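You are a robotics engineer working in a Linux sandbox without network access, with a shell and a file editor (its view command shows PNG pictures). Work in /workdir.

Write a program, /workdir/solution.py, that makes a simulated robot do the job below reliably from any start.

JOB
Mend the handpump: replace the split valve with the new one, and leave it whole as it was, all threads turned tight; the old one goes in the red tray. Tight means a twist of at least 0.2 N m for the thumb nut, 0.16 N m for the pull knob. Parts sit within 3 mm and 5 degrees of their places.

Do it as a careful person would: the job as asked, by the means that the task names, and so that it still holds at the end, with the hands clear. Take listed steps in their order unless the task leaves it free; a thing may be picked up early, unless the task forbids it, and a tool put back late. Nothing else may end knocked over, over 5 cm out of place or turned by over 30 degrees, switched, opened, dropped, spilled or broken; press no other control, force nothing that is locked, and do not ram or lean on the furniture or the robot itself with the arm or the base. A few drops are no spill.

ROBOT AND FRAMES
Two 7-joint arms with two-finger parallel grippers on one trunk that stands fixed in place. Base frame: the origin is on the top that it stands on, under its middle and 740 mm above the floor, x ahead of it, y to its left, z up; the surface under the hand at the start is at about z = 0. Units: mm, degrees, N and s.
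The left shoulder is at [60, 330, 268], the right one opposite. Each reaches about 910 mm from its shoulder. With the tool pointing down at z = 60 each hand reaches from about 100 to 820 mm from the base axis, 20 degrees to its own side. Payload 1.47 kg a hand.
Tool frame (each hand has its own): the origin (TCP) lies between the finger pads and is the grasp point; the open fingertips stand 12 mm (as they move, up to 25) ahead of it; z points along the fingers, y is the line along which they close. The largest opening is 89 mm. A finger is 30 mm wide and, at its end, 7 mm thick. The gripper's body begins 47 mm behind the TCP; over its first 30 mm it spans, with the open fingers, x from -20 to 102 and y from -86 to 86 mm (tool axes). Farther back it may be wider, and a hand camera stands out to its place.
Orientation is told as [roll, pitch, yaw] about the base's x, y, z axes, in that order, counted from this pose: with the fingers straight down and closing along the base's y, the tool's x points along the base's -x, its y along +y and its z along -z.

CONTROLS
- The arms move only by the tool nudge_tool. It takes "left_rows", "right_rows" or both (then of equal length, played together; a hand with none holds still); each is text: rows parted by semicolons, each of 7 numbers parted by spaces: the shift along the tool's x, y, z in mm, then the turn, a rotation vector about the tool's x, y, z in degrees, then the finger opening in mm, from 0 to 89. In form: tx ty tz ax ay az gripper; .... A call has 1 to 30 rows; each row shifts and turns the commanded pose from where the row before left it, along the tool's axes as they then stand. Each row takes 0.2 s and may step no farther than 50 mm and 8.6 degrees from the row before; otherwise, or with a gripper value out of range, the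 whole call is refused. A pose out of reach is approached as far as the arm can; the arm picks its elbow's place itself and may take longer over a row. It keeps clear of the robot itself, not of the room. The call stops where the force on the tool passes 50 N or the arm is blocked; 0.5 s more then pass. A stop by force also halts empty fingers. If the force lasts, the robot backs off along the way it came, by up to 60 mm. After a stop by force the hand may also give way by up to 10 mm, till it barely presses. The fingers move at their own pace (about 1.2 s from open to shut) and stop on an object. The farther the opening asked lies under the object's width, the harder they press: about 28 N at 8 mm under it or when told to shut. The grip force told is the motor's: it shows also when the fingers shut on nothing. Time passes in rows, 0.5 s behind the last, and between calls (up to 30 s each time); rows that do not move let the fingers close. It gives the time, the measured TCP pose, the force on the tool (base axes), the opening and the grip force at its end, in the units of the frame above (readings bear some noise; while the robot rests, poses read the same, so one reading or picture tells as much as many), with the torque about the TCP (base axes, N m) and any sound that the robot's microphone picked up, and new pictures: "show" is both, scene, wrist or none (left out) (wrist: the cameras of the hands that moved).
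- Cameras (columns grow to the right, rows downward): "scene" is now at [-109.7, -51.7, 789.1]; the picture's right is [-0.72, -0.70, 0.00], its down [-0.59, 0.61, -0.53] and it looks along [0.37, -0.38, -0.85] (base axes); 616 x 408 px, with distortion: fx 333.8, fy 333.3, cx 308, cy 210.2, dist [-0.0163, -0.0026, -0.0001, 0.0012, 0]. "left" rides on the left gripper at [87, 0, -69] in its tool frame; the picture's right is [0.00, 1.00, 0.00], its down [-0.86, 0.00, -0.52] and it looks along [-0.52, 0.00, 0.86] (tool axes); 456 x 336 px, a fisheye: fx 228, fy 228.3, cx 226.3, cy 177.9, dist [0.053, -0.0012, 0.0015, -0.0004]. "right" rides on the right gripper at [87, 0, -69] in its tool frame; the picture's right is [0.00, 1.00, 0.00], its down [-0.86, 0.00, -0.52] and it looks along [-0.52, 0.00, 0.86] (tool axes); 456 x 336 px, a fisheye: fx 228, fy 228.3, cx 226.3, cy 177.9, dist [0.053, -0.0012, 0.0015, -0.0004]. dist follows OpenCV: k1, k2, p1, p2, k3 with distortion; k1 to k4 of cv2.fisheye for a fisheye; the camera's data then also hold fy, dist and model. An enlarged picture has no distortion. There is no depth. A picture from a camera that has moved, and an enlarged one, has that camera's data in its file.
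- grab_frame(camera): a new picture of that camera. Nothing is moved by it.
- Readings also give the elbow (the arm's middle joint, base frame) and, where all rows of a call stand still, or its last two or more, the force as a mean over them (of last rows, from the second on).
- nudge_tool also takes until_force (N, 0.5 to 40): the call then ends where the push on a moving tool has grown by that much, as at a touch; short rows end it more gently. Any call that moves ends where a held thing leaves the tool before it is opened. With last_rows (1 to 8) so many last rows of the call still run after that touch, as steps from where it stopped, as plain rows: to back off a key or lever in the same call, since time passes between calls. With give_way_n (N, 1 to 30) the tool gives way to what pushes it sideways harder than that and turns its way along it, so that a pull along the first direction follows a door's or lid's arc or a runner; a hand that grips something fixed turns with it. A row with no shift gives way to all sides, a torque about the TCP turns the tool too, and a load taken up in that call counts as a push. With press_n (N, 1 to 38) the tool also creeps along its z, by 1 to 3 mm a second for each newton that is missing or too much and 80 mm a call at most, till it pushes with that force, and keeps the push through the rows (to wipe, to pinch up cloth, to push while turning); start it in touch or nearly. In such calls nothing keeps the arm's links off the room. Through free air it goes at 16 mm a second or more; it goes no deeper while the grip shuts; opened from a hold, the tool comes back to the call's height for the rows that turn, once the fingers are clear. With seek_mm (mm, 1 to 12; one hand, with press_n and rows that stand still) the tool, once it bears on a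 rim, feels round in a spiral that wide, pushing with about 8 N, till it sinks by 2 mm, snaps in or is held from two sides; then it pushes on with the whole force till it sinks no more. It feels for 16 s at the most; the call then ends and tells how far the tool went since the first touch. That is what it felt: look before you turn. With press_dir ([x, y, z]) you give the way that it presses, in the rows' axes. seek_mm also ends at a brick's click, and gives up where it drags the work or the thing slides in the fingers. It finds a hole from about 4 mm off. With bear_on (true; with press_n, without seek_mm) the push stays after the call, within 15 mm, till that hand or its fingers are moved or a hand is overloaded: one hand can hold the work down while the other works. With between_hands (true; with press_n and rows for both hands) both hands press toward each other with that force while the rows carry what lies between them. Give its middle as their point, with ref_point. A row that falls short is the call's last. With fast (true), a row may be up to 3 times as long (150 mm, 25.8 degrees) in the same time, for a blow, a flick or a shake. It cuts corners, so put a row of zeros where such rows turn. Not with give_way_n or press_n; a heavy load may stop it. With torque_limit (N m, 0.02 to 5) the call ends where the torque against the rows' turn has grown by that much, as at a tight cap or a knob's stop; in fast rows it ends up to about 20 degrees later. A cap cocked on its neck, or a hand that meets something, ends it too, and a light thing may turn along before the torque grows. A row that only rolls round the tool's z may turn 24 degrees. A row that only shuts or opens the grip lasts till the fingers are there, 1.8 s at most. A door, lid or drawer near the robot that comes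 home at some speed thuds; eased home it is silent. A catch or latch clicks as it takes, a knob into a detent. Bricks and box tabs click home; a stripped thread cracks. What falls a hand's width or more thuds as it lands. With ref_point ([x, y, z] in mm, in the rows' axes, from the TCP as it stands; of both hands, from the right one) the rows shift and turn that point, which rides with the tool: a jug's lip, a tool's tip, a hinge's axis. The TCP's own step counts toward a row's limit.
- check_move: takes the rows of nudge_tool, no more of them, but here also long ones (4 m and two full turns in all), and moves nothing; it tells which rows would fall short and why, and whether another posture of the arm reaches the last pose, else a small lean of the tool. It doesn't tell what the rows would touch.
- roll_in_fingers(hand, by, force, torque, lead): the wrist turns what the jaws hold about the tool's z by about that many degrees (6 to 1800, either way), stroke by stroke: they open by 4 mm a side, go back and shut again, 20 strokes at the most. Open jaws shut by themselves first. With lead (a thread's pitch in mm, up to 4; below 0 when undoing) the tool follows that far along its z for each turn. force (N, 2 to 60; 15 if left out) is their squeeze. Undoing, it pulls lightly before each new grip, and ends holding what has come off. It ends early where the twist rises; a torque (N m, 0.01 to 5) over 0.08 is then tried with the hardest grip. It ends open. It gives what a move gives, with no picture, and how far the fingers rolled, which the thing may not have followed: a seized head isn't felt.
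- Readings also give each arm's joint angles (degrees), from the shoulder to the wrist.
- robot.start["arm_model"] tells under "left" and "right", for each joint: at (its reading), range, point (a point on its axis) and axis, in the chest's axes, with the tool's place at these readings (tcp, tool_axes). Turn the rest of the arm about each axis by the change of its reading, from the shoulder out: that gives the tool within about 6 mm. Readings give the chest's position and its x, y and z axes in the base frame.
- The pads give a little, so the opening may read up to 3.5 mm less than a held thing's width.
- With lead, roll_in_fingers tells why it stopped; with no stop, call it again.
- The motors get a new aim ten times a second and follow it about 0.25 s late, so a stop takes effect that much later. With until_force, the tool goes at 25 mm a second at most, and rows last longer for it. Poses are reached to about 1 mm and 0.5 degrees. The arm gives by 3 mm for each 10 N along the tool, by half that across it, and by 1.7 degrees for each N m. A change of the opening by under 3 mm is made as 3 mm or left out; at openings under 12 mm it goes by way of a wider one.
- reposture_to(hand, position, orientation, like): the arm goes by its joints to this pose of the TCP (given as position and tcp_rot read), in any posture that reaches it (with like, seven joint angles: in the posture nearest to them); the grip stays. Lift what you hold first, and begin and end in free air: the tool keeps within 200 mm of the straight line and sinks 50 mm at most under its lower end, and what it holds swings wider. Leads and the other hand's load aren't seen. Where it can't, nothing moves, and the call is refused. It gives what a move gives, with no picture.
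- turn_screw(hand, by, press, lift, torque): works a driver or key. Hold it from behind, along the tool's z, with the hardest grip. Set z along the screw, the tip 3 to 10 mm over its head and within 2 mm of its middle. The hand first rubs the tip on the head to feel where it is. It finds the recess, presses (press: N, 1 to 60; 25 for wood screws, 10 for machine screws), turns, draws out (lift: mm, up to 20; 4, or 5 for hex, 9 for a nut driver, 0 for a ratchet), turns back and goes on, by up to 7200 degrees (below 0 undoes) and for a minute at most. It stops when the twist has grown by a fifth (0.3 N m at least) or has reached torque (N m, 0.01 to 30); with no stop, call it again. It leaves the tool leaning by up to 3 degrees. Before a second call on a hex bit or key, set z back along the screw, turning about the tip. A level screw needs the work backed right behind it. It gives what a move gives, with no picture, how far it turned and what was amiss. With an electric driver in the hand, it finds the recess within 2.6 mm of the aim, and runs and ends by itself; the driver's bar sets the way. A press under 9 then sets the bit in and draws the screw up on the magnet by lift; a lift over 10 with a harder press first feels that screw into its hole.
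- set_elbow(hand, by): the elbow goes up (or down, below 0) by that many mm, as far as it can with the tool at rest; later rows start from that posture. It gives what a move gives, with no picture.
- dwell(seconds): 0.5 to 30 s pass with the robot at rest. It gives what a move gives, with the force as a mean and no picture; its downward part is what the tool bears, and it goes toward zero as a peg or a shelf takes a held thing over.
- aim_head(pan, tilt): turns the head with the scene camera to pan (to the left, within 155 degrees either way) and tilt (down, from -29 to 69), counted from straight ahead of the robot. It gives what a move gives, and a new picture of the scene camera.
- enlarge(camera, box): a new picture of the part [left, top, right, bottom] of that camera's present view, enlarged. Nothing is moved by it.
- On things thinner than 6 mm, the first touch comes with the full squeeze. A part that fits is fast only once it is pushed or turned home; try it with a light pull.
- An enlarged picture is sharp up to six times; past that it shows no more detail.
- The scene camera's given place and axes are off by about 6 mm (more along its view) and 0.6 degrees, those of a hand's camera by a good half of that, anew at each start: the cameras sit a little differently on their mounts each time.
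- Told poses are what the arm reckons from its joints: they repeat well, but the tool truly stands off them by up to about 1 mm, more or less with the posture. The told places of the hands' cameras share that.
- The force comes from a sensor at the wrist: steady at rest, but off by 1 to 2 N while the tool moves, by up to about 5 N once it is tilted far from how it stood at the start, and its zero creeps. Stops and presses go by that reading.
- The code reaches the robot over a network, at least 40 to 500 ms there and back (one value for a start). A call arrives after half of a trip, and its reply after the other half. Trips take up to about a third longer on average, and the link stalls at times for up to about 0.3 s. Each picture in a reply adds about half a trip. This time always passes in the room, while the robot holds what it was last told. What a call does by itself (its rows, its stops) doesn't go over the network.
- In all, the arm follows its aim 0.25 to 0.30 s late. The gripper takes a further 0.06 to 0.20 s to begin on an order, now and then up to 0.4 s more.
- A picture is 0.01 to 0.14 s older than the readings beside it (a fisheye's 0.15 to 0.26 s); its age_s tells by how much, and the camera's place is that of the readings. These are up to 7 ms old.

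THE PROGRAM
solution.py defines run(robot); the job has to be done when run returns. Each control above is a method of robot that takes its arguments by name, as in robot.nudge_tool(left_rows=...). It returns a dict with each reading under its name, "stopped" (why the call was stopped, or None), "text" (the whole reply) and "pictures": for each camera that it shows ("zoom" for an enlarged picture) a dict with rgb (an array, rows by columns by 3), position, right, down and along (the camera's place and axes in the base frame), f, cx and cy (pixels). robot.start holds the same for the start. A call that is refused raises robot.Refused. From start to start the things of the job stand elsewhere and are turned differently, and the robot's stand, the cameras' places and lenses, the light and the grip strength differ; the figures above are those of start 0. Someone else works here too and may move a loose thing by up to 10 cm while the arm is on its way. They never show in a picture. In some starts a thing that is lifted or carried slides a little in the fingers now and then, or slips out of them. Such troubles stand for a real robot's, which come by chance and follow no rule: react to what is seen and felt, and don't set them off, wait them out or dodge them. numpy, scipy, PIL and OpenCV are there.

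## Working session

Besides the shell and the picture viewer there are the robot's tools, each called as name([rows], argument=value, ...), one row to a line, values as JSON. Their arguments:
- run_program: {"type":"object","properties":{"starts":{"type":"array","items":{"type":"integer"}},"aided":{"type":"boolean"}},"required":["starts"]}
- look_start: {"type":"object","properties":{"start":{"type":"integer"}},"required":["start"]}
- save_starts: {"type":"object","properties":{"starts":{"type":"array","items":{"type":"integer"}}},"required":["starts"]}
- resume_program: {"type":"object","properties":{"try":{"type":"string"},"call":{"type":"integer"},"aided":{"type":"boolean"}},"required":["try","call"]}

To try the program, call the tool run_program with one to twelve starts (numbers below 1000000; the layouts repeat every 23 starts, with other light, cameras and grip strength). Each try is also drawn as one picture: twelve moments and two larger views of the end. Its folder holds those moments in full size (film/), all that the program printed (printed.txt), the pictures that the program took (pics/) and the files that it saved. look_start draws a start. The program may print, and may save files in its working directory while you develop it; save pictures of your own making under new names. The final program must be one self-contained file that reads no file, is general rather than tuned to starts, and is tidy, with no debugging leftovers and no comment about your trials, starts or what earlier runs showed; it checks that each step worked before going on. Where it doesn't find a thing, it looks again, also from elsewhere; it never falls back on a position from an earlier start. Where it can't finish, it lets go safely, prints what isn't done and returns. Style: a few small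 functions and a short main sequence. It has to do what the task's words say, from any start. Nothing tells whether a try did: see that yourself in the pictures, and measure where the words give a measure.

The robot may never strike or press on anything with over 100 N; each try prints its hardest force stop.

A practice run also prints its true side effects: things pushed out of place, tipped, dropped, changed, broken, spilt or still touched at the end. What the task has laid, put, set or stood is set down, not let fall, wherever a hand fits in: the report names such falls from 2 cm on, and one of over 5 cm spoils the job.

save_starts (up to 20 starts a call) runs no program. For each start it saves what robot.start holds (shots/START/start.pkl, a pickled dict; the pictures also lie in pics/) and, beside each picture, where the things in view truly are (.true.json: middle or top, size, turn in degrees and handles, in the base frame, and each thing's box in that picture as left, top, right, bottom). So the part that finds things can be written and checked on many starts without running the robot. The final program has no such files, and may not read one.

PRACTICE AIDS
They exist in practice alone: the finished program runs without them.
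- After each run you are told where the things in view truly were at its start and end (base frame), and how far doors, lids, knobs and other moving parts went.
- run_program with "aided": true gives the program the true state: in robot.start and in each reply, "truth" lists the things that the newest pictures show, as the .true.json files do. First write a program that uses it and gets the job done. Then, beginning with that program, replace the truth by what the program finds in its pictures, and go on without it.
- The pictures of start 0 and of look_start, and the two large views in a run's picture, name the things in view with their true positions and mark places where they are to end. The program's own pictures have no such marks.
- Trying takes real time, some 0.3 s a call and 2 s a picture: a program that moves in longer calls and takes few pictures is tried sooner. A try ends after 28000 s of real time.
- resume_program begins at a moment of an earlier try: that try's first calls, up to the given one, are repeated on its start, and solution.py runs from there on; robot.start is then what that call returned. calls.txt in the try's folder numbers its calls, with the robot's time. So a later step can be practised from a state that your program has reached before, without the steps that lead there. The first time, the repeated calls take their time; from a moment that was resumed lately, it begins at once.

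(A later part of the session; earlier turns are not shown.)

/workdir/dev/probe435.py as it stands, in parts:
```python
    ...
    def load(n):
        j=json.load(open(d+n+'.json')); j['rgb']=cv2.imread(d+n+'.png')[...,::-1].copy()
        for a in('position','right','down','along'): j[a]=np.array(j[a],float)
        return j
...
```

run_program(starts=[444,445,446,447,448,449,450,451,452,453,454,455])

```text
start 444: the program ran to its end; ended at 1520 s after 804 calls; force stops 0; side effects: none; picture: runs/069_start444/film.png
truly, at the start (base frame, mm): new valve middle [367.0, -513.0, 10.0], turned -99.0 degrees; pump barrel middle [177.0, -205.0, 62.0], turned -45.0 degrees; spout head middle [161.0, -220.0, 111.0], turned -45.0 degrees; red gasket middle [177.0, -205.0, 136.0], turned -45.0 degrees; guide plate middle [177.0, -205.0, 151.0], turned -45.0 degrees; thumb nut middle [140.0, -168.0, 155.0], turned -45.0 degrees; thumb nut middle [214.0, -242.0, 155.0], turned -45.0 degrees; pull knob middle [177.0, -205.0, 197.0], turned -45.0 degrees; red tray top [295.0, -370.0, 4.0], turned -139.0 degrees; red tray middle [295.0, -370.0, 12.0], turned -139.0 degrees; leaflet middle [219.0, 40.0, 133.0], turned -43.0 degrees
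truly, at the end (base frame, mm): new valve middle [178.0, -205.0, 34.0], turned -46.0 degrees; pump barrel middle [178.0, -204.0, 62.0], turned -45.0 degrees; spout head middle [162.0, -220.0, 111.0], turned -45.0 degrees; red gasket middle [178.0, -204.0, 136.0], turned -45.0 degrees; guide plate middle [177.0, -204.0, 151.0], turned -45.0 degrees; thumb nut middle [140.0, -168.0, 155.0], turned -11.0 degrees; thumb nut middle [214.0, -242.0, 155.0], turned 1.0 degrees; pull knob middle [177.0, -205.0, 197.0], turned -46.0 degrees; split valve middle [294.0, -369.0, 14.0], turned -147.0 degrees; red tray top [295.0, -370.0, 4.0], turned -139.0 degrees; leaflet middle [219.0, 40.0, 133.0], turned -43.0 degrees
The pump is mended.

start 445: the program ran to its end; ended at 1661 s after 766 calls; force stops 0; side effects: none; picture: runs/069_start445/film.png
truly, at the start (base frame, mm): new valve middle [243.0, -522.0, 10.0], turned -153.0 degrees; pump barrel middle [247.0, -276.0, 62.0], turned -45.0 degrees; pump plunger middle [247.0, -276.0, 115.0], turned -45.0 degrees; spout head middle [232.0, -291.0, 111.0], turned -45.0 degrees; red gasket middle [247.0, -276.0, 136.0], turned -45.0 degrees; guide plate middle [247.0, -276.0, 151.0], turned -45.0 degrees; thumb nut middle [211.0, -239.0, 155.0], turned -45.0 degrees; thumb nut middle [284.0, -313.0, 155.0], turned -45.0 degrees; pull knob middle [247.0, -276.0, 197.0], turned -45.0 degrees; red tray top [377.0, -441.0, 4.0], turned -143.0 degrees; leaflet middle [287.0, -42.0, 133.0], turned -41.0 degrees; red tray middle [377.0, -441.0, 12.0], turned -143.0 degrees
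truly, at the end (base frame, mm): new valve middle [243.0, -522.0, 10.0], turned -153.0 degrees; pump barrel middle [248.0, -276.0, 62.0], turned -45.0 degrees; pump plunger middle [247.0, -276.0, 115.0], turned -45.0 degrees; spout head middle [232.0, -291.0, 111.0], turned -45.0 degrees; red gasket middle [248.0, -276.0, 136.0], turned -45.0 degrees; guide plate middle [248.0, -276.0, 151.0], turned -45.0 degrees; thumb nut middle [211.0, -239.0, 155.0], turned -45.0 degrees; thumb nut middle [504.0, -143.0, 12.0], turned -59.0 degrees; pull knob middle [247.0, -276.0, 197.0], turned -45.0 degrees; red tray top [377.0, -441.0, 4.0], turned -143.0 degrees; leaflet middle [268.0, -36.0, 133.0], turned -40.0 degrees
take off the first nut: the arm was stopped: stopped in row 13 (right hand): the held thing left the tool; the commanded pose is now the measured one
take off the first nut: something is in the hand's way
take off the first nut: something is in the hand's way
take off the first nut: something is in the hand's way
take off the first nut: something is in the hand's way
take off the first nut: something is in the hand's way
take off the first nut: something is in the hand's way
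take off the first nut: something is in the hand's way
Not done: take off the first nut; take off the second nut; note where the rods were felt; lift off the head; lift out the barrel; put the split valve in the tray; put in the new valve; put back the barrel; put back the head; run down the second nut; run down the first nut; make the first nut snug; tighten the second nut; tighten the first nut; try the second nut again

start 446: the program ran to its end; ended at 1689 s after 815 calls; force stops 0; side effects: none; picture: runs/069_start446/film.png
truly, at the start (base frame, mm): new valve middle [267.0, -523.0, 10.0], turned -179.0 degrees; pump barrel middle [177.0, -205.0, 62.0], turned -45.0 degrees; spout head middle [161.0, -220.0, 111.0], turned -45.0 degrees; red gasket middle [177.0, -205.0, 136.0], turned -45.0 degrees; guide plate middle [177.0, -205.0, 151.0], turned -45.0 degrees; thumb nut middle [140.0, -168.0, 155.0], turned -45.0 degrees; thumb nut middle [214.0, -242.0, 155.0], turned -45.0 degrees; pull knob middle [177.0, -205.0, 197.0], turned -45.0 degrees; red tray top [286.0, -334.0, 4.0], turned -157.0 degrees; leaflet middle [222.0, 43.0, 133.0], turned -48.0 degrees
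truly, at the end (base frame, mm): new valve middle [177.0, -204.0, 34.0], turned -44.0 degrees; pump barrel middle [177.0, -205.0, 62.0], turned -45.0 degrees; spout head middle [162.0, -220.0, 111.0], turned -45.0 degrees; red gasket middle [177.0, -204.0, 136.0], turned -45.0 degrees; guide plate middle [177.0, -205.0, 151.0], turned -45.0 degrees; thumb nut middle [140.0, -168.0, 155.0], turned 36.0 degrees; thumb nut middle [214.0, -242.0, 155.0], turned -15.0 degrees; pull knob middle [177.0, -205.0, 197.0], turned -45.0 degrees; split valve middle [286.0, -334.0, 14.0], turned -147.0 degrees; red tray top [286.0, -334.0, 4.0], turned -157.0 degrees; leaflet middle [222.0, 43.0, 133.0], turned -48.0 degrees
The pump is mended.

start 447: the program ran to its end; ended at 1457 s after 761 calls; force stops 0; side effects: none; picture: runs/069_start447/film.png
truly, at the start (base frame, mm): new valve middle [221.0, -476.0, 10.0], turned 9.0 degrees; pump barrel middle [247.0, -276.0, 62.0], turned -45.0 degrees; spout head middle [232.0, -291.0, 111.0], turned -45.0 degrees; red gasket middle [247.0, -276.0, 136.0], turned -45.0 degrees; guide plate middle [247.0, -276.0, 151.0], turned -45.0 degrees; thumb nut middle [211.0, -239.0, 155.0], turned -45.0 degrees; thumb nut middle [284.0, -313.0, 155.0], turned -45.0 degrees; pull knob middle [247.0, -276.0, 197.0], turned -45.0 degrees; red tray top [474.0, -474.0, 4.0], turned -45.0 degrees; leaflet middle [252.0, -3.0, 133.0], turned -39.0 degrees; red tray middle [474.0, -474.0, 12.0], turned -45.0 degrees
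truly, at the end (base frame, mm): new valve middle [248.0, -275.0, 34.0], turned -47.0 degrees; pump barrel middle [248.0, -275.0, 62.0], turned -45.0 degrees; spout head middle [232.0, -291.0, 111.0], turned -45.0 degrees; red gasket middle [248.0, -275.0, 136.0], turned -45.0 degrees; guide plate middle [248.0, -275.0, 151.0], turned -45.0 degrees; thumb nut middle [211.0, -239.0, 155.0], turned -38.0 degrees; thumb nut middle [284.0, -313.0, 155.0], turned -39.0 degrees; pull knob middle [247.0, -275.0, 197.0], turned -45.0 degrees; split valve middle [473.0, -473.0, 14.0], turned -53.0 degrees; red tray top [474.0, -474.0, 4.0], turned -45.0 degrees; leaflet middle [252.0, -3.0, 133.0], turned -39.0 degrees
The pump is mended.

start 448: the program ran to its end; ended at 1498 s after 765 calls; force stops 0; side effects: none; picture: runs/069_start448/film.png
truly, at the start (base frame, mm): new valve middle [421.0, 56.0, 10.0], turned -3.0 degrees; pump barrel middle [134.0, -35.0, 62.0], turned 45.0 degrees; spout head middle [150.0, -51.0, 111.0], turned 45.0 degrees; red gasket middle [134.0, -35.0, 136.0], turned 45.0 degrees; guide plate middle [134.0, -35.0, 151.0], turned 45.0 degrees; thumb nut middle [98.0, -72.0, 155.0], turned 45.0 degrees; thumb nut middle [171.0, 1.0, 155.0], turned 45.0 degrees; pull knob middle [134.0, -35.0, 197.0], turned 45.0 degrees; red tray top [262.0, 96.0, 4.0], turned -163.0 degrees
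truly, at the end (base frame, mm): pump barrel middle [134.0, -36.0, 62.0], turned 45.0 degrees; spout head middle [149.0, -50.0, 111.0], turned 45.0 degrees; red gasket middle [134.0, -34.0, 136.0], turned 45.0 degrees; guide plate middle [134.0, -35.0, 151.0], turned 45.0 degrees; thumb nut middle [98.0, -72.0, 155.0], turned 84.0 degrees; thumb nut middle [171.0, 1.0, 155.0], turned 42.0 degrees; pull knob middle [134.0, -35.0, 197.0], turned 45.0 degrees; split valve middle [263.0, 95.0, 14.0], turned 110.0 degrees; red tray top [262.0, 96.0, 4.0], turned -163.0 degrees; leaflet middle [-203.0, 23.0, 133.0], turned 44.0 degrees
The pump is mended.

start 449: the program ran to its end; ended at 1762 s after 809 calls; force stops 0; side effects: none; picture: runs/069_start449/film.png
truly, at the start (base frame, mm): new valve middle [13.0, -121.0, 10.0], turned -3.0 degrees; pump barrel middle [180.0, 30.0, 62.0], turned -90.0 degrees; spout head middle [158.0, 30.0, 111.0], turned -90.0 degrees; red gasket middle [180.0, 30.0, 136.0], turned -90.0 degrees; guide plate middle [180.0, 30.0, 151.0], turned -90.0 degrees; thumb nut middle [180.0, 82.0, 155.0], turned -90.0 degrees; thumb nut middle [180.0, -22.0, 155.0], turned -90.0 degrees; pull knob middle [180.0, 30.0, 197.0], turned -90.0 degrees; red tray top [120.0, -191.0, 4.0], turned 76.0 degrees; leaflet middle [462.0, 278.0, 133.0], turned -86.0 degrees
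truly, at the end (base frame, mm): new valve middle [181.0, 30.0, 34.0], turned -91.0 degrees; pump barrel middle [181.0, 31.0, 62.0], turned -90.0 degrees; spout head middle [159.0, 30.0, 111.0], turned -90.0 degrees; red gasket middle [181.0, 30.0, 136.0], turned -90.0 degrees; guide plate middle [181.0, 30.0, 151.0], turned -90.0 degrees; thumb nut middle [180.0, 82.0, 155.0], turned -41.0 degrees; thumb nut middle [180.0, -22.0, 155.0], turned -105.0 degrees; pull knob middle [180.0, 30.0, 197.0], turned -90.0 degrees; split valve middle [118.0, -197.0, 14.0], turned -89.0 degrees; red tray top [120.0, -191.0, 4.0], turned 76.0 degrees; end wall middle [128.0, 651.0, 53.0], turned -90.0 degrees; feeder tub middle [6.0, 620.0, 47.0], turned 0.0 degrees; yellow front wall middle [192.0, 697.0, 53.0], turned -180.0 degrees; white long wall middle [192.0, 739.0, 53.0], turned -180.0 degrees; entrance gate middle [2.0, 760.0, 32.0], turned -90.0 degrees; queen excluder middle [108.0, 528.0, 54.0], turned 0.0 degrees
The pump is mended.

start 450: the program ran to its end; ended at 1410 s after 761 calls; force stops 0; side effects: none; picture: runs/069_start450/film.png
truly, at the start (base frame, mm): new valve middle [269.0, 119.0, 10.0], turned 121.0 degrees; pump barrel middle [120.0, -30.0, 62.0], turned 90.0 degrees; spout head middle [142.0, -30.0, 111.0], turned 90.0 degrees; red gasket middle [120.0, -30.0, 136.0], turned 90.0 degrees; guide plate middle [120.0, -30.0, 151.0], turned 90.0 degrees; thumb nut middle [120.0, -82.0, 155.0], turned 90.0 degrees; thumb nut middle [120.0, 22.0, 155.0], turned 90.0 degrees; pull knob middle [120.0, -30.0, 197.0], turned 90.0 degrees; red tray top [113.0, 123.0, 4.0], turned 72.0 degrees
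truly, at the end (base frame, mm): pump barrel middle [120.0, -31.0, 62.0], turned 90.0 degrees; spout head middle [141.0, -30.0, 111.0], turned 90.0 degrees; guide plate middle [119.0, -30.0, 151.0], turned 90.0 degrees; thumb nut middle [120.0, -82.0, 155.0], turned 125.0 degrees; thumb nut middle [120.0, 22.0, 155.0], turned 87.0 degrees; pull knob middle [120.0, -30.0, 197.0], turned 90.0 degrees; split valve middle [114.0, 123.0, 14.0], turned 107.0 degrees; red tray top [113.0, 123.0, 4.0], turned 72.0 degrees; end wall middle [44.0, -651.0, 53.0], turned 90.0 degrees; comb frame middle [80.0, -582.0, 60.0], turned 90.0 degrees; yellow front wall middle [108.0, -697.0, 53.0], turned 0.0 degrees; white long wall middle [108.0, -739.0, 53.0], turned 0.0 degrees; comb frame middle [80.0, -546.0, 60.0], turned 90.0 degrees; end wall middle [172.0, -651.0, 53.0], turned 90.0 degrees; comb frame middle [80.0, -510.0, 60.0], turned 90.0 degrees; comb frame middle [80.0, -474.0, 60.0], turned 90.0 degrees
The pump is mended.

start 451: the program ran to its end; ended at 1653 s after 800 calls; force stops 0; side effects: none; picture: runs/069_start451/film.png
truly, at the start (base frame, mm): new valve middle [316.0, -511.0, 10.0], turned -178.0 degrees; pump barrel middle [247.0, -276.0, 62.0], turned -45.0 degrees; spout head middle [232.0, -291.0, 111.0], turned -45.0 degrees; red gasket middle [247.0, -276.0, 136.0], turned -45.0 degrees; guide plate middle [247.0, -276.0, 151.0], turned -45.0 degrees; thumb nut middle [211.0, -239.0, 155.0], turned -45.0 degrees; thumb nut middle [284.0, -313.0, 155.0], turned -45.0 degrees; pull knob middle [247.0, -276.0, 197.0], turned -45.0 degrees; red tray top [198.0, -414.0, 4.0], turned -8.0 degrees; leaflet middle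 [326.0, -54.0, 133.0], turned -60.0 degrees
truly, at the end (base frame, mm): new valve middle [248.0, -275.0, 34.0], turned -44.0 degrees; pump barrel middle [248.0, -276.0, 62.0], turned -44.0 degrees; pump plunger middle [248.0, -276.0, 115.0], turned -46.0 degrees; spout head middle [233.0, -291.0, 111.0], turned -45.0 degrees; red gasket middle [248.0, -275.0, 136.0], turned -45.0 degrees; guide plate middle [248.0, -275.0, 151.0], turned -45.0 degrees; thumb nut middle [211.0, -239.0, 155.0], turned -10.0 degrees; thumb nut middle [284.0, -313.0, 155.0], turned -52.0 degrees; pull knob middle [248.0, -276.0, 197.0], turned -46.0 degrees; split valve middle [196.0, -409.0, 14.0], turned 131.0 degrees; red tray top [198.0, -414.0, 4.0], turned -8.0 degrees; leaflet middle [326.0, -54.0, 133.0], turned -60.0 degrees; red tray middle [198.0, -414.0, 12.0], turned -8.0 degrees
The pump is mended.

start 452: the program ran to its end; ended at 1427 s after 779 calls; force stops 0; side effects: none; picture: runs/069_start452/film.png
truly, at the start (base frame, mm): new valve middle [297.0, -60.0, 10.0], turned 161.0 degrees; pump barrel middle [64.0, -106.0, 62.0], turned 45.0 degrees; spout head middle [79.0, -121.0, 111.0], turned 45.0 degrees; red gasket middle [64.0, -106.0, 136.0], turned 45.0 degrees; guide plate middle [64.0, -106.0, 151.0], turned 45.0 degrees; thumb nut middle [27.0, -143.0, 155.0], turned 45.0 degrees; thumb nut middle [100.0, -69.0, 155.0], turned 45.0 degrees; pull knob middle [64.0, -106.0, 197.0], turned 45.0 degrees; red tray top [262.0, 120.0, 4.0], turned 45.0 degrees
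truly, at the end (base frame, mm): new valve middle [64.0, -106.0, 34.0], turned 43.0 degrees; pump barrel middle [64.0, -106.0, 62.0], turned 45.0 degrees; spout head middle [79.0, -121.0, 111.0], turned 45.0 degrees; guide plate middle [63.0, -105.0, 151.0], turned 45.0 degrees; thumb nut middle [27.0, -143.0, 155.0], turned 141.0 degrees; thumb nut middle [100.0, -69.0, 155.0], turned 14.0 degrees; pull knob middle [64.0, -106.0, 197.0], turned 45.0 degrees; split valve middle [263.0, 121.0, 14.0], turned 28.0 degrees; red tray top [262.0, 120.0, 4.0], turned 45.0 degrees; leaflet middle [-287.0, -126.0, 133.0], turned 50.0 degrees
The pump is mended.

start 453: the program ran to its end; ended at 1680 s after 777 calls; force stops 0; side effects: none; picture: runs/069_start453/film.png
truly, at the start (base frame, mm): new valve middle [217.0, -511.0, 10.0], turned 43.0 degrees; pump barrel middle [247.0, -276.0, 62.0], turned -45.0 degrees; pump plunger middle [247.0, -276.0, 115.0], turned -45.0 degrees; spout head middle [232.0, -291.0, 111.0], turned -45.0 degrees; red gasket middle [247.0, -276.0, 136.0], turned -45.0 degrees; guide plate middle [247.0, -276.0, 151.0], turned -45.0 degrees; thumb nut middle [211.0, -239.0, 155.0], turned -45.0 degrees; thumb nut middle [284.0, -313.0, 155.0], turned -45.0 degrees; pull knob middle [247.0, -276.0, 197.0], turned -45.0 degrees; red tray top [332.0, -604.0, 4.0], turned -128.0 degrees; leaflet middle [318.0, -61.0, 133.0], turned -33.0 degrees; red tray middle [332.0, -604.0, 12.0], turned -128.0 degrees
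truly, at the end (base frame, mm): new valve middle [248.0, -276.0, 34.0], turned -46.0 degrees; pump barrel middle [248.0, -275.0, 62.0], turned -48.0 degrees; pump plunger middle [248.0, -276.0, 115.0], turned -45.0 degrees; spout head middle [233.0, -291.0, 111.0], turned -45.0 degrees; red gasket middle [248.0, -276.0, 136.0], turned -45.0 degrees; guide plate middle [248.0, -276.0, 151.0], turned -45.0 degrees; thumb nut middle [211.0, -239.0, 155.0], turned -17.0 degrees; thumb nut middle [284.0, -313.0, 155.0], turned -46.0 degrees; pull knob middle [248.0, -276.0, 197.0], turned -45.0 degrees; split valve middle [334.0, -603.0, 14.0], turned -73.0 degrees; red tray top [332.0, -604.0, 4.0], turned -128.0 degrees; leaflet middle [318.0, -61.0, 133.0], turned -33.0 degrees
The pump is mended.

start 454: the program ran to its end; ended at 2072 s after 1139 calls; force stops 0; side effects: none; picture: runs/069_start454/film.png
truly, at the start (base frame, mm): new valve middle [180.0, -224.0, 10.0], turned -152.0 degrees; pump barrel middle [64.0, -177.0, 62.0], turned 45.0 degrees; spout head middle [79.0, -192.0, 111.0], turned 45.0 degrees; red gasket middle [64.0, -177.0, 136.0], turned 45.0 degrees; guide plate middle [64.0, -177.0, 151.0], turned 45.0 degrees; thumb nut middle [27.0, -214.0, 155.0], turned 45.0 degrees; thumb nut middle [100.0, -140.0, 155.0], turned 45.0 degrees; pull knob middle [64.0, -177.0, 197.0], turned 45.0 degrees; red tray top [185.0, -52.0, 4.0], turned 148.0 degrees; red tray middle [185.0, -52.0, 12.0], turned 148.0 degrees
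truly, at the end (base frame, mm): new valve middle [63.0, -176.0, 34.0], turned 47.0 degrees; pump barrel middle [63.0, -176.0, 62.0], turned 45.0 degrees; spout head middle [79.0, -192.0, 111.0], turned 45.0 degrees; guide plate middle [63.0, -176.0, 151.0], turned 45.0 degrees; thumb nut middle [27.0, -214.0, 155.0], turned 77.0 degrees; thumb nut middle [100.0, -140.0, 155.0], turned 27.0 degrees; pull knob middle [64.0, -176.0, 197.0], turned 45.0 degrees; split valve middle [184.0, -52.0, 14.0], turned 27.0 degrees; red tray top [185.0, -52.0, 4.0], turned 148.0 degrees; leaflet middle [-266.0, -147.0, 133.0], turned 34.0 degrees
put in the new valve: the valve is held the wrong way round
The pump is mended.

start 455: the program ran to its end; ended at 1159 s after 725 calls; force stops 0; side effects: lift barrel on the floor; picture: runs/069_start455/film.png
truly, at the start (base frame, mm): new valve middle [320.0, 203.0, 10.0], turned -9.0 degrees; pump barrel middle [120.0, -30.0, 62.0], turned 90.0 degrees; spout head middle [142.0, -30.0, 111.0], turned 90.0 degrees; red gasket middle [120.0, -30.0, 136.0], turned 90.0 degrees; guide plate middle [120.0, -30.0, 151.0], turned 90.0 degrees; thumb nut middle [120.0, -82.0, 155.0], turned 90.0 degrees; thumb nut middle [120.0, 22.0, 155.0], turned 90.0 degrees; pull knob middle [120.0, -30.0, 197.0], turned 90.0 degrees; red tray top [144.0, 121.0, 4.0], turned 180.0 degrees
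truly, at the end (base frame, mm): new valve middle [120.0, -30.0, 34.0], turned 90.0 degrees; pump barrel middle [825.0, 21.0, -706.0], turned 83.0 degrees; pump plunger middle [296.0, 16.0, 73.0], turned 90.0 degrees; spout head middle [317.0, 16.0, 23.0], turned 90.0 degrees; red gasket middle [295.0, 17.0, 48.0], turned 90.0 degrees; guide plate middle [296.0, 16.0, 62.0], turned 90.0 degrees; thumb nut middle [310.0, 304.0, 8.0], turned -177.0 degrees; thumb nut middle [300.0, -116.0, 8.0], turned 114.0 degrees; pull knob middle [299.0, 15.0, 154.0], turned 90.0 degrees; split valve middle [144.0, 121.0, 14.0], turned -170.0 degrees; red tray top [144.0, 121.0, 4.0], turned 180.0 degrees; end wall middle [44.0, -651.0, 53.0], turned 90.0 degrees; comb frame middle [80.0, -582.0, 60.0], turned 90.0 degrees; yellow front wall middle [108.0, -697.0, 53.0], turned 0.0 degrees; white long wall middle [108.0, -739.0, 53.0], turned 0.0 degrees; comb frame middle [80.0, -546.0, 60.0], turned 90.0 degrees
put back the barrel: the arm was stopped: stopped in row 9 (left hand): the held thing left the tool; the commanded pose is now the measured one
put back the barrel: the barrel is not seen
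put back the barrel: the barrel is not seen
put back the barrel: the barrel is not seen
put back the barrel: the barrel is not seen
put back the barrel: the barrel is not seen
put back the barrel: the barrel is not seen
put back the barrel: the barrel is not seen
Not done: put back the barrel; put back the head; run down the second nut; run down the first nut; make the first nut snug; tighten the second nut; tighten the first nut; try the second nut again
```

View /workdir/runs/069_start445/film.png

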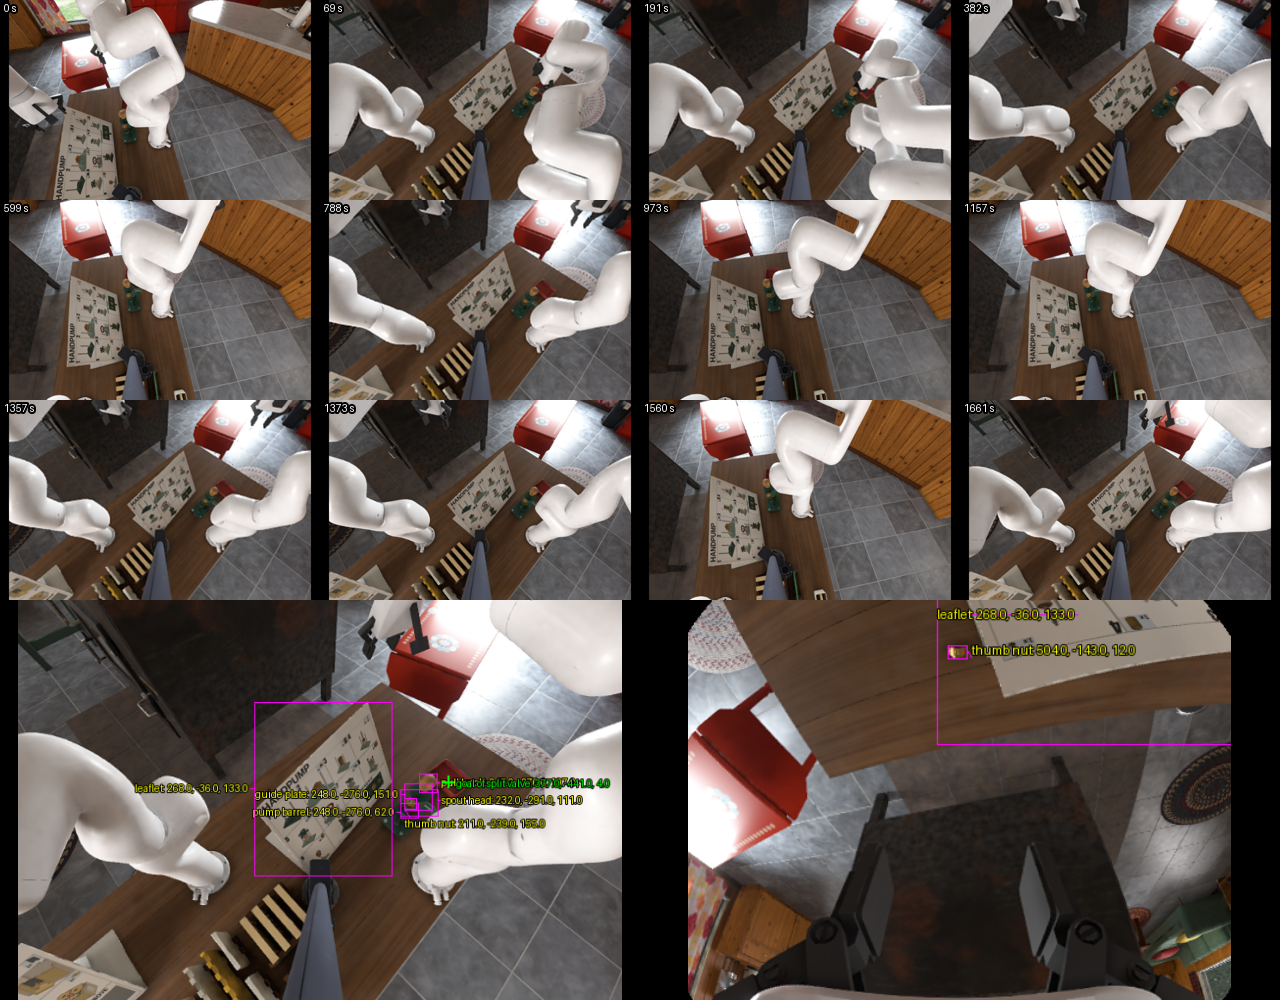

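View /workdir/runs/069_start455/film.png

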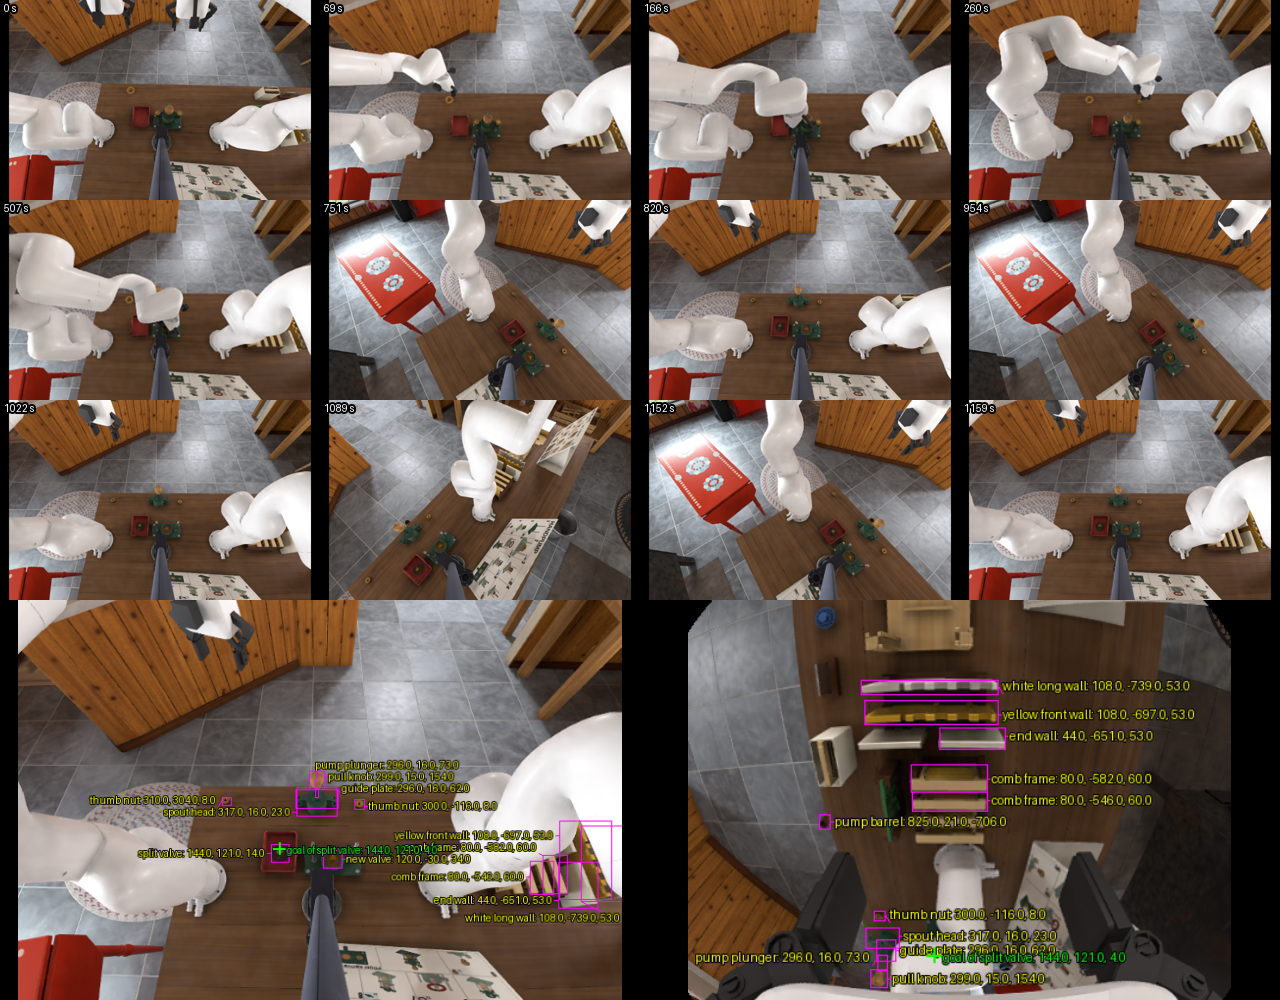

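```bash
cd /workdir; ls runs/069_start445 runs/069_start445/pics | head -80; cut -c1-220 runs/069_start445/calls.txt | sed -n 1,6p; grep -n "left the tool" runs/069_start445/calls.txt runs/069_start455/calls.txt | cut -c1-300
```

```text
runs/069_start445:
calls.txt
film
film.png
pics
printed.txt
solution.py

runs/069_start445/pics:
000_left.json
000_left.png
000_right.json
000_right.png
000_scene.json
000_scene.png
007_left.json
007_left.png
011_left.json
011_left.png
015_right.json
015_right.png
017_right.json
017_right.png
020_right.json
020_right.png
022_right.json
022_right.png
026_right.json
026_right.png
027_scene.json
027_scene.png
028_scene.json
028_scene.png
029_scene.json
029_scene.png
038_right.json
038_right.png
039_zoom.json
039_zoom.png
045_right.json
045_right.png
046_zoom.json
046_zoom.png
051_right.json
051_right.png
052_zoom.json
052_zoom.png
079_right.json
079_right.png
080_zoom.json
080_zoom.png
183_right.json
183_right.png
184_zoom.json
184_zoom.png
188_right.json
188_right.png
189_zoom.json
189_zoom.png
193_right.json
193_right.png
194_zoom.json
194_zoom.png
199_right.json
199_right.png
200_zoom.json
200_zoom.png
205_left.json
205_left.png
209_left.json
209_left.png
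212_right.json
212_right.png
214_right.json
214_right.png
216_right.json
216_right.png
218_right.json
218_right.png
222_right.json
1 5.4 s nudge_tool
2 7.4 s nudge_tool
3 12.2 s nudge_tool
4 13.5 s set_elbow
5 14.0 s grab_frame
6 16.6 s nudge_tool
```

```bash
cd /workdir; cat lg.sh mk2.sh; cat dev/log.py; cat dev/probe435.py; python3 - <<'E'
import json,glob,os
for run,lo,hi in (("069_start455",380,480),("069_start445",160,330)):
    print(run)
    for f in sorted(glob.glob(f"runs/{run}/pics/*.json")):
        n=int(os.path.basename(f)[:3])
        if lo<=n<=hi and 'zoom' not in f:
            d=json.load(open(f))
            print(os.path.basename(f), [round(v) for v in d.get('position',[])], [round(v,2) for v in d.get('along',[])])
E
```

```text
#!/bin/bash
# usage: lg.sh RUNFOLDER [pattern to drop]
grep -v "${2:-stroke\|travel}" runs/$1/log.txt | grep -v "> stops so far: [0-9]*\(, the hardest at [0-9]* N\)\?$" | cut -c1-210
#!/bin/bash
# usage: mk2.sh extra.py  -> solution.py = src/*.py + harness + extra
cat src/*.py dev/harness.py "$@" > solution.py
# ---- development logging
REPLAY=None
_run=run
TAPE=None
def _truth(name):
    key={'first':'thumb nut','secon':'thumb nut','head':'pull knob','barre':'pump barrel','split':'split valve','new v':'new valve','upsid':'thumb nut'}[name[:5]]
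    return [t for t in getattr(TAPE,'last_truth',[]) if t['name']==key]
def _p(*a):
    print('%6.1f #%d'%(TAPE.t,len(TAPE.log)-1),*[np.round(x,2 if np.abs(x).max()<2 else 1) if isinstance(x,(np.ndarray,float)) else x for x in a],file=LOG,flush=True)
def _hook(cls,name,after):
    f=getattr(cls,name)
    def g(self,*a,**k):
        try: r=f(self,*a,**k)
        except Trouble as e:
            _p('!!',name,e); raise
        after(self,r,*a,**k); return r
    setattr(cls,name,g)
_fr=find_rings
LAST={}
def find_rings(view,guess,rings,reach,cell,taken=()):
    r=_fr(view,guess,rings,reach,cell,taken); LAST['r']=r
    if reach>8 and reach!=18 and len(rings)!=4: _p('   rings',len(rings),reach,r[0],r[0]-guess[:2],round(float(r[1]),2))
    return r
def _loc(s,r,part,*a):
    if not r: return _p('not seen',part.name,a[0])
    ts=[t for t in _truth(part.name) if 'centre' in t]
    if ts:
        t=min(ts,key=lambda t:apart(t['centre'],part.place)); _p('locate',part.name,part.place,'err',part.place[:2]-t['centre'][:2],'yaw',round(wrap(part.yaw)),t['yaw'],'tilt',t['tilt'])
    else: _p('locate',part.name,part.place)
_hook(Job,'sights',_loc)
_hook(Job,'measure_pump',lambda s,r:_p('pump',s.arm.side,s.pump.place,float(s.pump.yaw),'mount',s.arm.mount,[(p.grips,p.tilt) for p in(*s.nuts,s.head,s.barrel,s.new_valve)]))
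_hook(Job,'measure_pump',lambda s,r:s.robot.aim_head(pan=float(bearing(s.pump.place[:2]+(110,0))),tilt=62))
_hook(Job,'trust_feel',lambda s,r:_p('felt',s.pump.place,float(s.pump.yaw),s.arm.bias))
_hook(Job,'rest',lambda s,r,a:_p('rest',a.side,a.pose))
_hook(Job,'locate',lambda s,r,t,*a:_p('patch',t.name,t.place,t.yaw,[(x['centre'],x['yaw'],x.get('tilt')) for x in getattr(TAPE,'last_truth',[]) if x['name']==('red tray' if t is s.tray else 'pump barrel' if 'barrel' in t.name else 'thumb nut') and 'centre' in x]))
_hook(Job,'stand_up',lambda s,r,p:_p('stood up',p))
_hook(Job,'fetch',lambda s,r,p,q:_p('fetched',p.name,q))
_hook(Job,'recover',lambda s,r,p:_p('recovered',p.name,p.place))
_hook(Bench,'find_brass',lambda s,r,*a:_p('brass at',r))
_hook(Arm,'tuck_elbow',lambda s,r:_p(' tuck',np.round(s.joints)))
_hook(Job,'pick_up',lambda s,r,p:_p('took',p.name,s.arm.pose,'w',s.arm.width,'shift',float(s.held_shift),'F',s.arm.force))
_lg=Job.let_go
def _let(s,z):
    _p('let go',s.held.name,s.arm.pose,'dz',float(s.arm.pose[2]-z-s.held.hold),'w',s.arm.width,'F',s.arm.force,'phi',round(s.arm.wrist_angle(s.arm.pose)),'J',np.round(s.arm.joints[1:4])); _lg(s,z)
Job.let_go=_let
_hook(Job,'stroke',lambda s,r,n,sense,*a,**k:_p('  stroke',sense,float(n.place[2]),'yaw',round(wrap(s.arm.pose[3]-s.pump.yaw-n.grips[0])),'F',s.arm.force,'T',float(s.arm.twist),'w',s.arm.width,'STOP' if r else ''))
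_hook(Job,'gauge',lambda s,r,n:_p(' gauge',n.name,round(float(n.place[2]-NUT_HOME),2),float(n.home)))
_hook(Job,'thread_head',lambda s,r,n:_p(' thread_head',r,s.arm.pose[:2]-n.seat[:2]))
_hook(Job,'wind',lambda s,r,*a:_p(' wind',(a[0],round(a[1])),r,float(s.arm.twist),float(s.arm.pose[3]),'F',s.arm.force) if a[1]>0 or r else 0)
_hook(Job,'travel',lambda s,r,g,*a:_p(' travel',g,'J',np.round(s.arm.joints)))
_hook(Arm,'feel',lambda s,r,g,f,*a:_p('  feel',float(g[2]),f,r,float(s.pose[2]),'F',s.force) if r or f<6 else 0)
_hook(Arm,'bears',lambda s,r:_p('  bears',float(r)))
_hook(Arm,'seek',lambda s,r:_p(' SEEK',s.pose))
_note=Arm.note
def _n(s,r):
    x=[l for l in r.get('text','').split('\n') if l and not l.startswith(('t:','left_','right_','chest','head pan','left joints','right joints','stops so far','hardest press')) and 'the torque grew' not in l and 'the force on the tool changed' not in l and not l.endswith('can: row 1')]
    if x and TAPE and len(TAPE.log)>1: _p('   >',' / '.join(x)[:260])
    return _note(s,r)
Arm.note=_n
def run(robot):
    global TAPE,LOG
    LOG=open('log.txt','w'); TAPE=Tape(robot,REPLAY); T=time.time()
    _run(TAPE); print('sim',round(TAPE.t),'real',round(time.time()-T),'calls',len(TAPE.log))
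def run(robot):
    global TAPE,LOG
    import json,glob
    LOG=open('log.txt','w'); TAPE=Tape(robot); d='/workdir/runs/066_start435/pics/'
    def load(n):
        j=json.load(open(d+n+'.json')); j['rgb']=cv2.imread(d+n+'.png')[...,::-1].copy()
        for a in('position','right','down','along'): j[a]=np.array(j[a],float)
        return j
    st=dict(robot.start); st['arm_model']=load_tape('/workdir/runs/059_start431/tape.pkl')[0][2]['arm_model']
    st['pictures']={c:load('000_'+c) for c in('left','right','scene')}; TAPE.start=st
    job=Job(TAPE); job.helper,job.worker=job.arms; arm=job.arm=job.worker
    names='006_left 009_left 013_right 015_right 018_right 020_right 024_right 025_scene 026_scene 027_scene'.split()
    job.views=[tinted(load(n),0) for n in names]; b=job.bench=Bench(job.views)
    job.pump.place,job.pump.yaw=b.find(greenness,(165,88)); job.tray.place,job.tray.yaw=b.find(redness,TRAY)
    b.things=[job.pump,job.tray]
    b.mark_tall(zip((job.pump.place,job.tray.place,np.array([4,-168.]),(0,0),*(a.base for a in job.arms)),(110,90,45,100,100,100)))
    pump,arm.mount=fit_pump([tinted(load(n+'_zoom'),0) for n in('040','046','052')],np.r_[job.pump.place[:2],job.pump.yaw])
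    pump[2]=-90+(wrap(pump[2])+180)%180-90; print(pump); job.set_seats(pump)
    for p,pl in ((job.nuts[0],(408,-44,0)),(job.nuts[1],(324,-92,0)),(job.barrel,job.barrel.seat),(job.old_valve,(194,-170,0)),(job.new_valve,job.new_valve.seat),(job.head,(388,-198,0))):
        p.place=np.array(pl,float); p.yaw=pump[2]; b.things.append(p)
    job.kept_free.place=job.head.place.copy(); b.things.append(job.kept_free)
    job.head.grips,job.head.tilt=[-90,90],0
    arm.grip=29.5; job.hold(job.head,job.head.place)
    print('RESULT',job.manage('lift',lambda:(job.held and job.lift_head(False)) or 0) and job.manage('put back the head',job.shift,job.head,job.fit_head))
069_start455
395_left.json [166, -104, 198] [-0.28, 0.43, -0.86]
407_left.json [336, -279, 215] [-0.21, 0.47, -0.86]
431_left.json [327, -275, 215] [-0.21, 0.47, -0.86]
437_left.json [328, -275, 409] [-0.21, 0.47, -0.86]
442_left.json [364, -147, 409] [-0.43, -0.29, -0.86]
448_left.json [208, -216, 410] [0.5, 0.12, -0.86]
454_left.json [359, -29, 500] [-0.33, 0.4, -0.85]
458_left.json [498, 170, 500] [-0.48, 0.18, -0.86]
461_right.json [328, 51, 499] [-0.29, -0.42, -0.86]
463_right.json [499, -172, 498] [-0.49, -0.17, -0.86]
465_right.json [510, -452, 499] [-0.5, 0.13, -0.86]
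467_right.json [360, -688, 499] [-0.33, 0.4, -0.85]
470_right.json [61, -797, 499] [0.0, 0.52, -0.86]
471_scene.json [-123, 53, 782] [0.25, 0.36, -0.9]
472_scene.json [-123, -53, 782] [0.25, -0.36, -0.9]
473_scene.json [-96, 0, 782] [0.44, 0.0, -0.9]
069_start445
183_right.json [568, -325, 171] [-0.52, -0.0, -0.86]
188_right.json [568, -325, 410] [-0.52, -0.0, -0.86]
193_right.json [466, -241, 410] [0.1, -0.51, -0.86]
199_right.json [467, -412, 410] [0.09, 0.51, -0.85]
205_left.json [359, -28, 498] [-0.33, 0.4, -0.85]
209_left.json [498, 170, 498] [-0.49, 0.18, -0.85]
212_right.json [328, 52, 499] [-0.29, -0.42, -0.86]
214_right.json [499, -170, 499] [-0.49, -0.18, -0.86]
216_right.json [512, -451, 499] [-0.5, 0.14, -0.85]
218_right.json [361, -688, 499] [-0.33, 0.4, -0.85]
222_right.json [62, -797, 499] [-0.0, 0.52, -0.86]
223_scene.json [-123, 53, 782] [0.25, 0.36, -0.9]
224_scene.json [-123, -53, 782] [0.25, -0.36, -0.9]
225_scene.json [-96, 0, 782] [0.44, -0.0, -0.9]
251_right.json [589, -111, 168] [-0.47, -0.2, -0.86]
260_right.json [503, -135, 329] [0.28, -0.44, -0.86]
285_right.json [583, -110, 171] [-0.47, -0.2, -0.86]
291_right.json [584, -110, 410] [-0.47, -0.2, -0.86]
297_right.json [586, -108, 172] [-0.47, -0.2, -0.86]
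302_right.json [457, -70, 410] [0.28, -0.43, -0.86]
308_right.json [523, -228, 411] [-0.11, 0.51, -0.86]
314_left.json [333, 1, 498] [-0.33, 0.4, -0.85]
317_left.json [460, 183, 499] [-0.48, 0.18, -0.86]
320_right.json [305, 19, 500] [-0.3, -0.42, -0.85]
322_right.json [462, -184, 499] [-0.48, -0.17, -0.86]
325_right.json [474, -440, 499] [-0.5, 0.13, -0.86]
327_right.json [336, -657, 499] [-0.33, 0.4, -0.86]
330_right.json [62, -758, 499] [-0.0, 0.52, -0.85]
```

```bash
cd /workdir; cat src/c_bench.py; sed -n 276,290p src/d_job.py
```

```text
# ---------------------------------------------------------------- the bench

@dataclass(eq=False)
class Thing:
    """Something on the table, as an upright cylinder; its place is the middle of its foot."""
    name: str
    radius: float
    height: float
    place: np.ndarray = None
    yaw: float = 0
    stalk: float = 0    # the height of a thin upper part


@dataclass(eq=False)
class Part(Thing):
    hold: float = 0     # the TCP's height over its foot in the grip
    width: float = 0    # where it is gripped
    gap: float = 0      # the opening to take it and let it go
    rings: tuple = ()   # round edges to know it by: radius, height over its foot
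    likeness: float = 0.5
    ways: tuple = ()    # ways to hold it in the pump, the plainest first, each as the three that follow
    grips: tuple = ()   # the tool's yaws, from the pump's, at which the hand fits there
    tilt: float = 0
    sweep: int = 0      # how far a nut is turned to either side of that yaw
    fallen: Thing = None    # the same part lying on its side
    inverted: Thing = None  # and lying upside down
    upright: Thing = None   # of those two: the part as it should stand
    tip: int = 0        # of those two: how far the hand tips it to set it down
    size: tuple = ()    # of a part on its side: along its axis and across it
    seat: np.ndarray = None
    untouched: bool = False
    home: float = None  # of a nut: the TCP's height with the fingertips on it, as it was found

    def __post_init__(self):
        self.fallen, self.inverted = (form and replace(form, upright=self) for form in (self.fallen, self.inverted))

    def poses(self, places, yaws, tilt):
        """The tool's poses that hold the part at these places, with these yaws; a tilted finger has a lower corner."""
        x, y, z = np.transpose(places)
        return np.stack(np.broadcast_arrays(x, y, z + self.hold + 0.2 * abs(tilt), yaws, tilt), -1)


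def new_parts():
    between_rods = [((33, -33, 147, -147), tilt, 0) for tilt in (0, -3)]
    beside_knob = [((0, 180), 0, 40)] + [((off, -off, 180 - off, off - 180), -3, 40 - off) for off in (20, 24, 28)]
    fallen_nut = Part("fallen nut", 16, 26, hold=28, width=24.5, gap=38, grips=(0,), tilt=LEAN, tip=66, size=(13, 26))
    inverted_nut = Part("upside-down nut", 16, 17, hold=28, width=24.5, gap=38, grips=range(0, 360, 20), tilt=LEAN, tip=81,
                        rings=((12.8, 12.6), (4.4, 16.6)))
    fallen_barrel = Part("fallen barrel", 43, 52, hold=35, width=51.5, gap=77, grips=(0, 180), tilt=LEAN, tip=66, size=(70, 52))
    nuts = [Part(f"{which} thumb nut", 13, 17, hold=31, width=24.5, gap=33, rings=((12.8, 16.6), (4.4, 16.6)),
                 ways=beside_knob, fallen=fallen_nut, inverted=inverted_nut) for which in ("first", "second")]
    head = Part("head", 75, 75, stalk=177, hold=165, width=39.5, gap=50, rings=((20, 164), (18, 171), (16, 174)),
                likeness=0.3, ways=[((90, -90), 0, 0)])
    barrel = Part("barrel", 27, 68, hold=76, width=51.5, gap=68, rings=((26, 68), (23, 68)), likeness=0.65,
                  ways=between_rods, fallen=fallen_barrel)
    valves = [Part(f"{which} valve", 26, 19, hold=35, width=16, gap=26, rings=((26, 4), (13, 8), (8, 19)), ways=between_rods)
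              for which in ("split", "new")]
    return nuts, head, barrel, *valves


class Bench:
    """A map of the table top. What is neither bare wood nor a known thing counts as tall."""

    def __init__(self, views):
        self.cells, self.colours, self.brass, self.things = plane(XS, YS, 0), fused(views, XS, YS), brass_map(views), []
        votes = sum((sample(view, bare_wood(view), self.cells) > 0.5) * 1 for view in views)
        wood = ndimage.binary_opening(votes >= 2, iterations=3)
        patches = ndimage.label(wood)[0]
        table = patches == np.argmax(np.bincount(patches[wood]))
        self.top = cv2.fillConvexPoly(table * np.uint8(0), cv2.convexHull(cv2.findNonZero(table * np.uint8(1))), 1) > 0
        self.bare = ndimage.binary_opening(table & (votes >= 3), iterations=3)
        self.to_edge = 4 * ndimage.distance_transform_edt(self.bare)

    def near_wood(self, reach):
        return self.top & (4 * ndimage.distance_transform_edt(~self.bare) < reach)

    def find(self, colour, size):
        """The likeliest place and turn of an oblong thing of this colour and size."""
        place, turn, _ = find_patch(colour(self.colours) * self.near_wood(size[1] / 2 + 20), XS, YS, size)
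        return np.r_[place, 0], turn

    def find_valve(self, pump, ruled_out):
        """The likeliest place of the new valve: a disc that is yellower and lighter than the table on all its sides."""
        red, blue, bright = np.moveaxis(self.colours, -1, 0)
        ring = np.uint8(abs(np.hypot(*np.mgrid[-10:11, -10:11]) - 9.5) < 0.5)
        scores = np.min([cv2.GaussianBlur(image, (0, 0), 2.7) - cv2.dilate(cv2.GaussianBlur(image, (0, 0), 1.2), ring)
                         for image in (-blue - abs(red), bright - blue - abs(red))], 0)
        scores *= self.near_wood(46) * np.exp(-(apart(self.cells, pump + (100, 0, 0)) / 500) ** 2)
        for place, radius in ruled_out:
            scores[apart(self.cells, place) < radius] = 0
        return np.r_[peak(scores, XS, YS)[0], 0]

    def find_brass(self, views, ruled_out):
        """The likeliest place where brass has come to lie since the map was made, if any."""
        scores = brass_map(views) * self.near_wood(60) * (self.to_tall > 15) * (ndimage.maximum_filter(self.brass, 7) < 0.12)
        for place, radius in ruled_out:
            scores[apart(self.cells, place) < radius] = 0
        place, score = peak(ndimage.gaussian_filter(scores, 1), XS, YS)
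        return np.r_[place, 0] if score > 0.14 else None

    def mark_tall(self, known):
        unknown = self.top & ~self.bare
        for place, radius in known:
            unknown &= apart(self.cells, place) > radius
        self.to_tall = 4 * ndimage.distance_transform_edt(~ndimage.binary_opening(unknown, iterations=5))

    @staticmethod
    def at(image, xy):
        return ndimage.map_coordinates(image, [(xy[..., 0] - XS[0]) / 4, (xy[..., 1] - YS[0]) / 4], order=0, mode="nearest")

    def room(self, poses, base, load=None, skip=()):
        """For each pose, the least gap that the hand and its load leave to what stands on the table."""
        out, side, back, radius, up = np.array(HAND + ([(0, 0, 0, load.radius, -load.hold)] if load else [])).T[..., None]
        tilt = np.outer(np.arange(len(up)) < len(HAND), np.radians(poses[:, 4]))
        sin, cos = np.sin(tilt), np.cos(tilt)
        offsets = out * cos - up * sin, side, back
        directions = heading(poses[:, 3] + 180), heading(poses[:, 3] + 90), heading(bearing(base - poses[:, :2]))
        middle = poses[:, :2] + sum(offset[..., None] * direction for offset, direction in zip(offsets, directions))
        bottom = poses[:, 2] + up * cos + out * sin - radius * abs(sin)
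        gaps = [np.maximum(self.at(self.to_tall, middle) - radius, bottom - TALL)]
        gaps += [np.maximum(apart(middle, thing.place) - girth - radius, bottom - thing.place[2] - height)
                 for thing in self.things if thing is not load and thing not in skip
                 for girth, height in ((thing.radius, thing.height), (min(thing.radius, 25), thing.stalk))]
        return np.min(gaps, (0, 1))
        self.held_shift = (place[:2] - pose[:2]) @ heading(pose[3])

    def recover(self, part):
        """Search the whole table for a lost part. What is not there, but was lost at the pump, is felt for in its seat."""
        self.look_round()
        self.rest(self.helper)
        known = [(thing.place, min(thing.radius, 30) + 12) for thing in self.other_parts(part)]
        place = self.bench.find_brass(self.views[-10:], known + [(lead, 30) for lead in self.false_leads[-2:]])
        if place is None:
            require(apart(part.place, self.pump.place) < 90, f"the {part.name} is not seen")
            part.place = part.seat.copy()
            return
        self.false_leads.append(place)
        self.fetch(part, place)
        self.use(self.worker)
```

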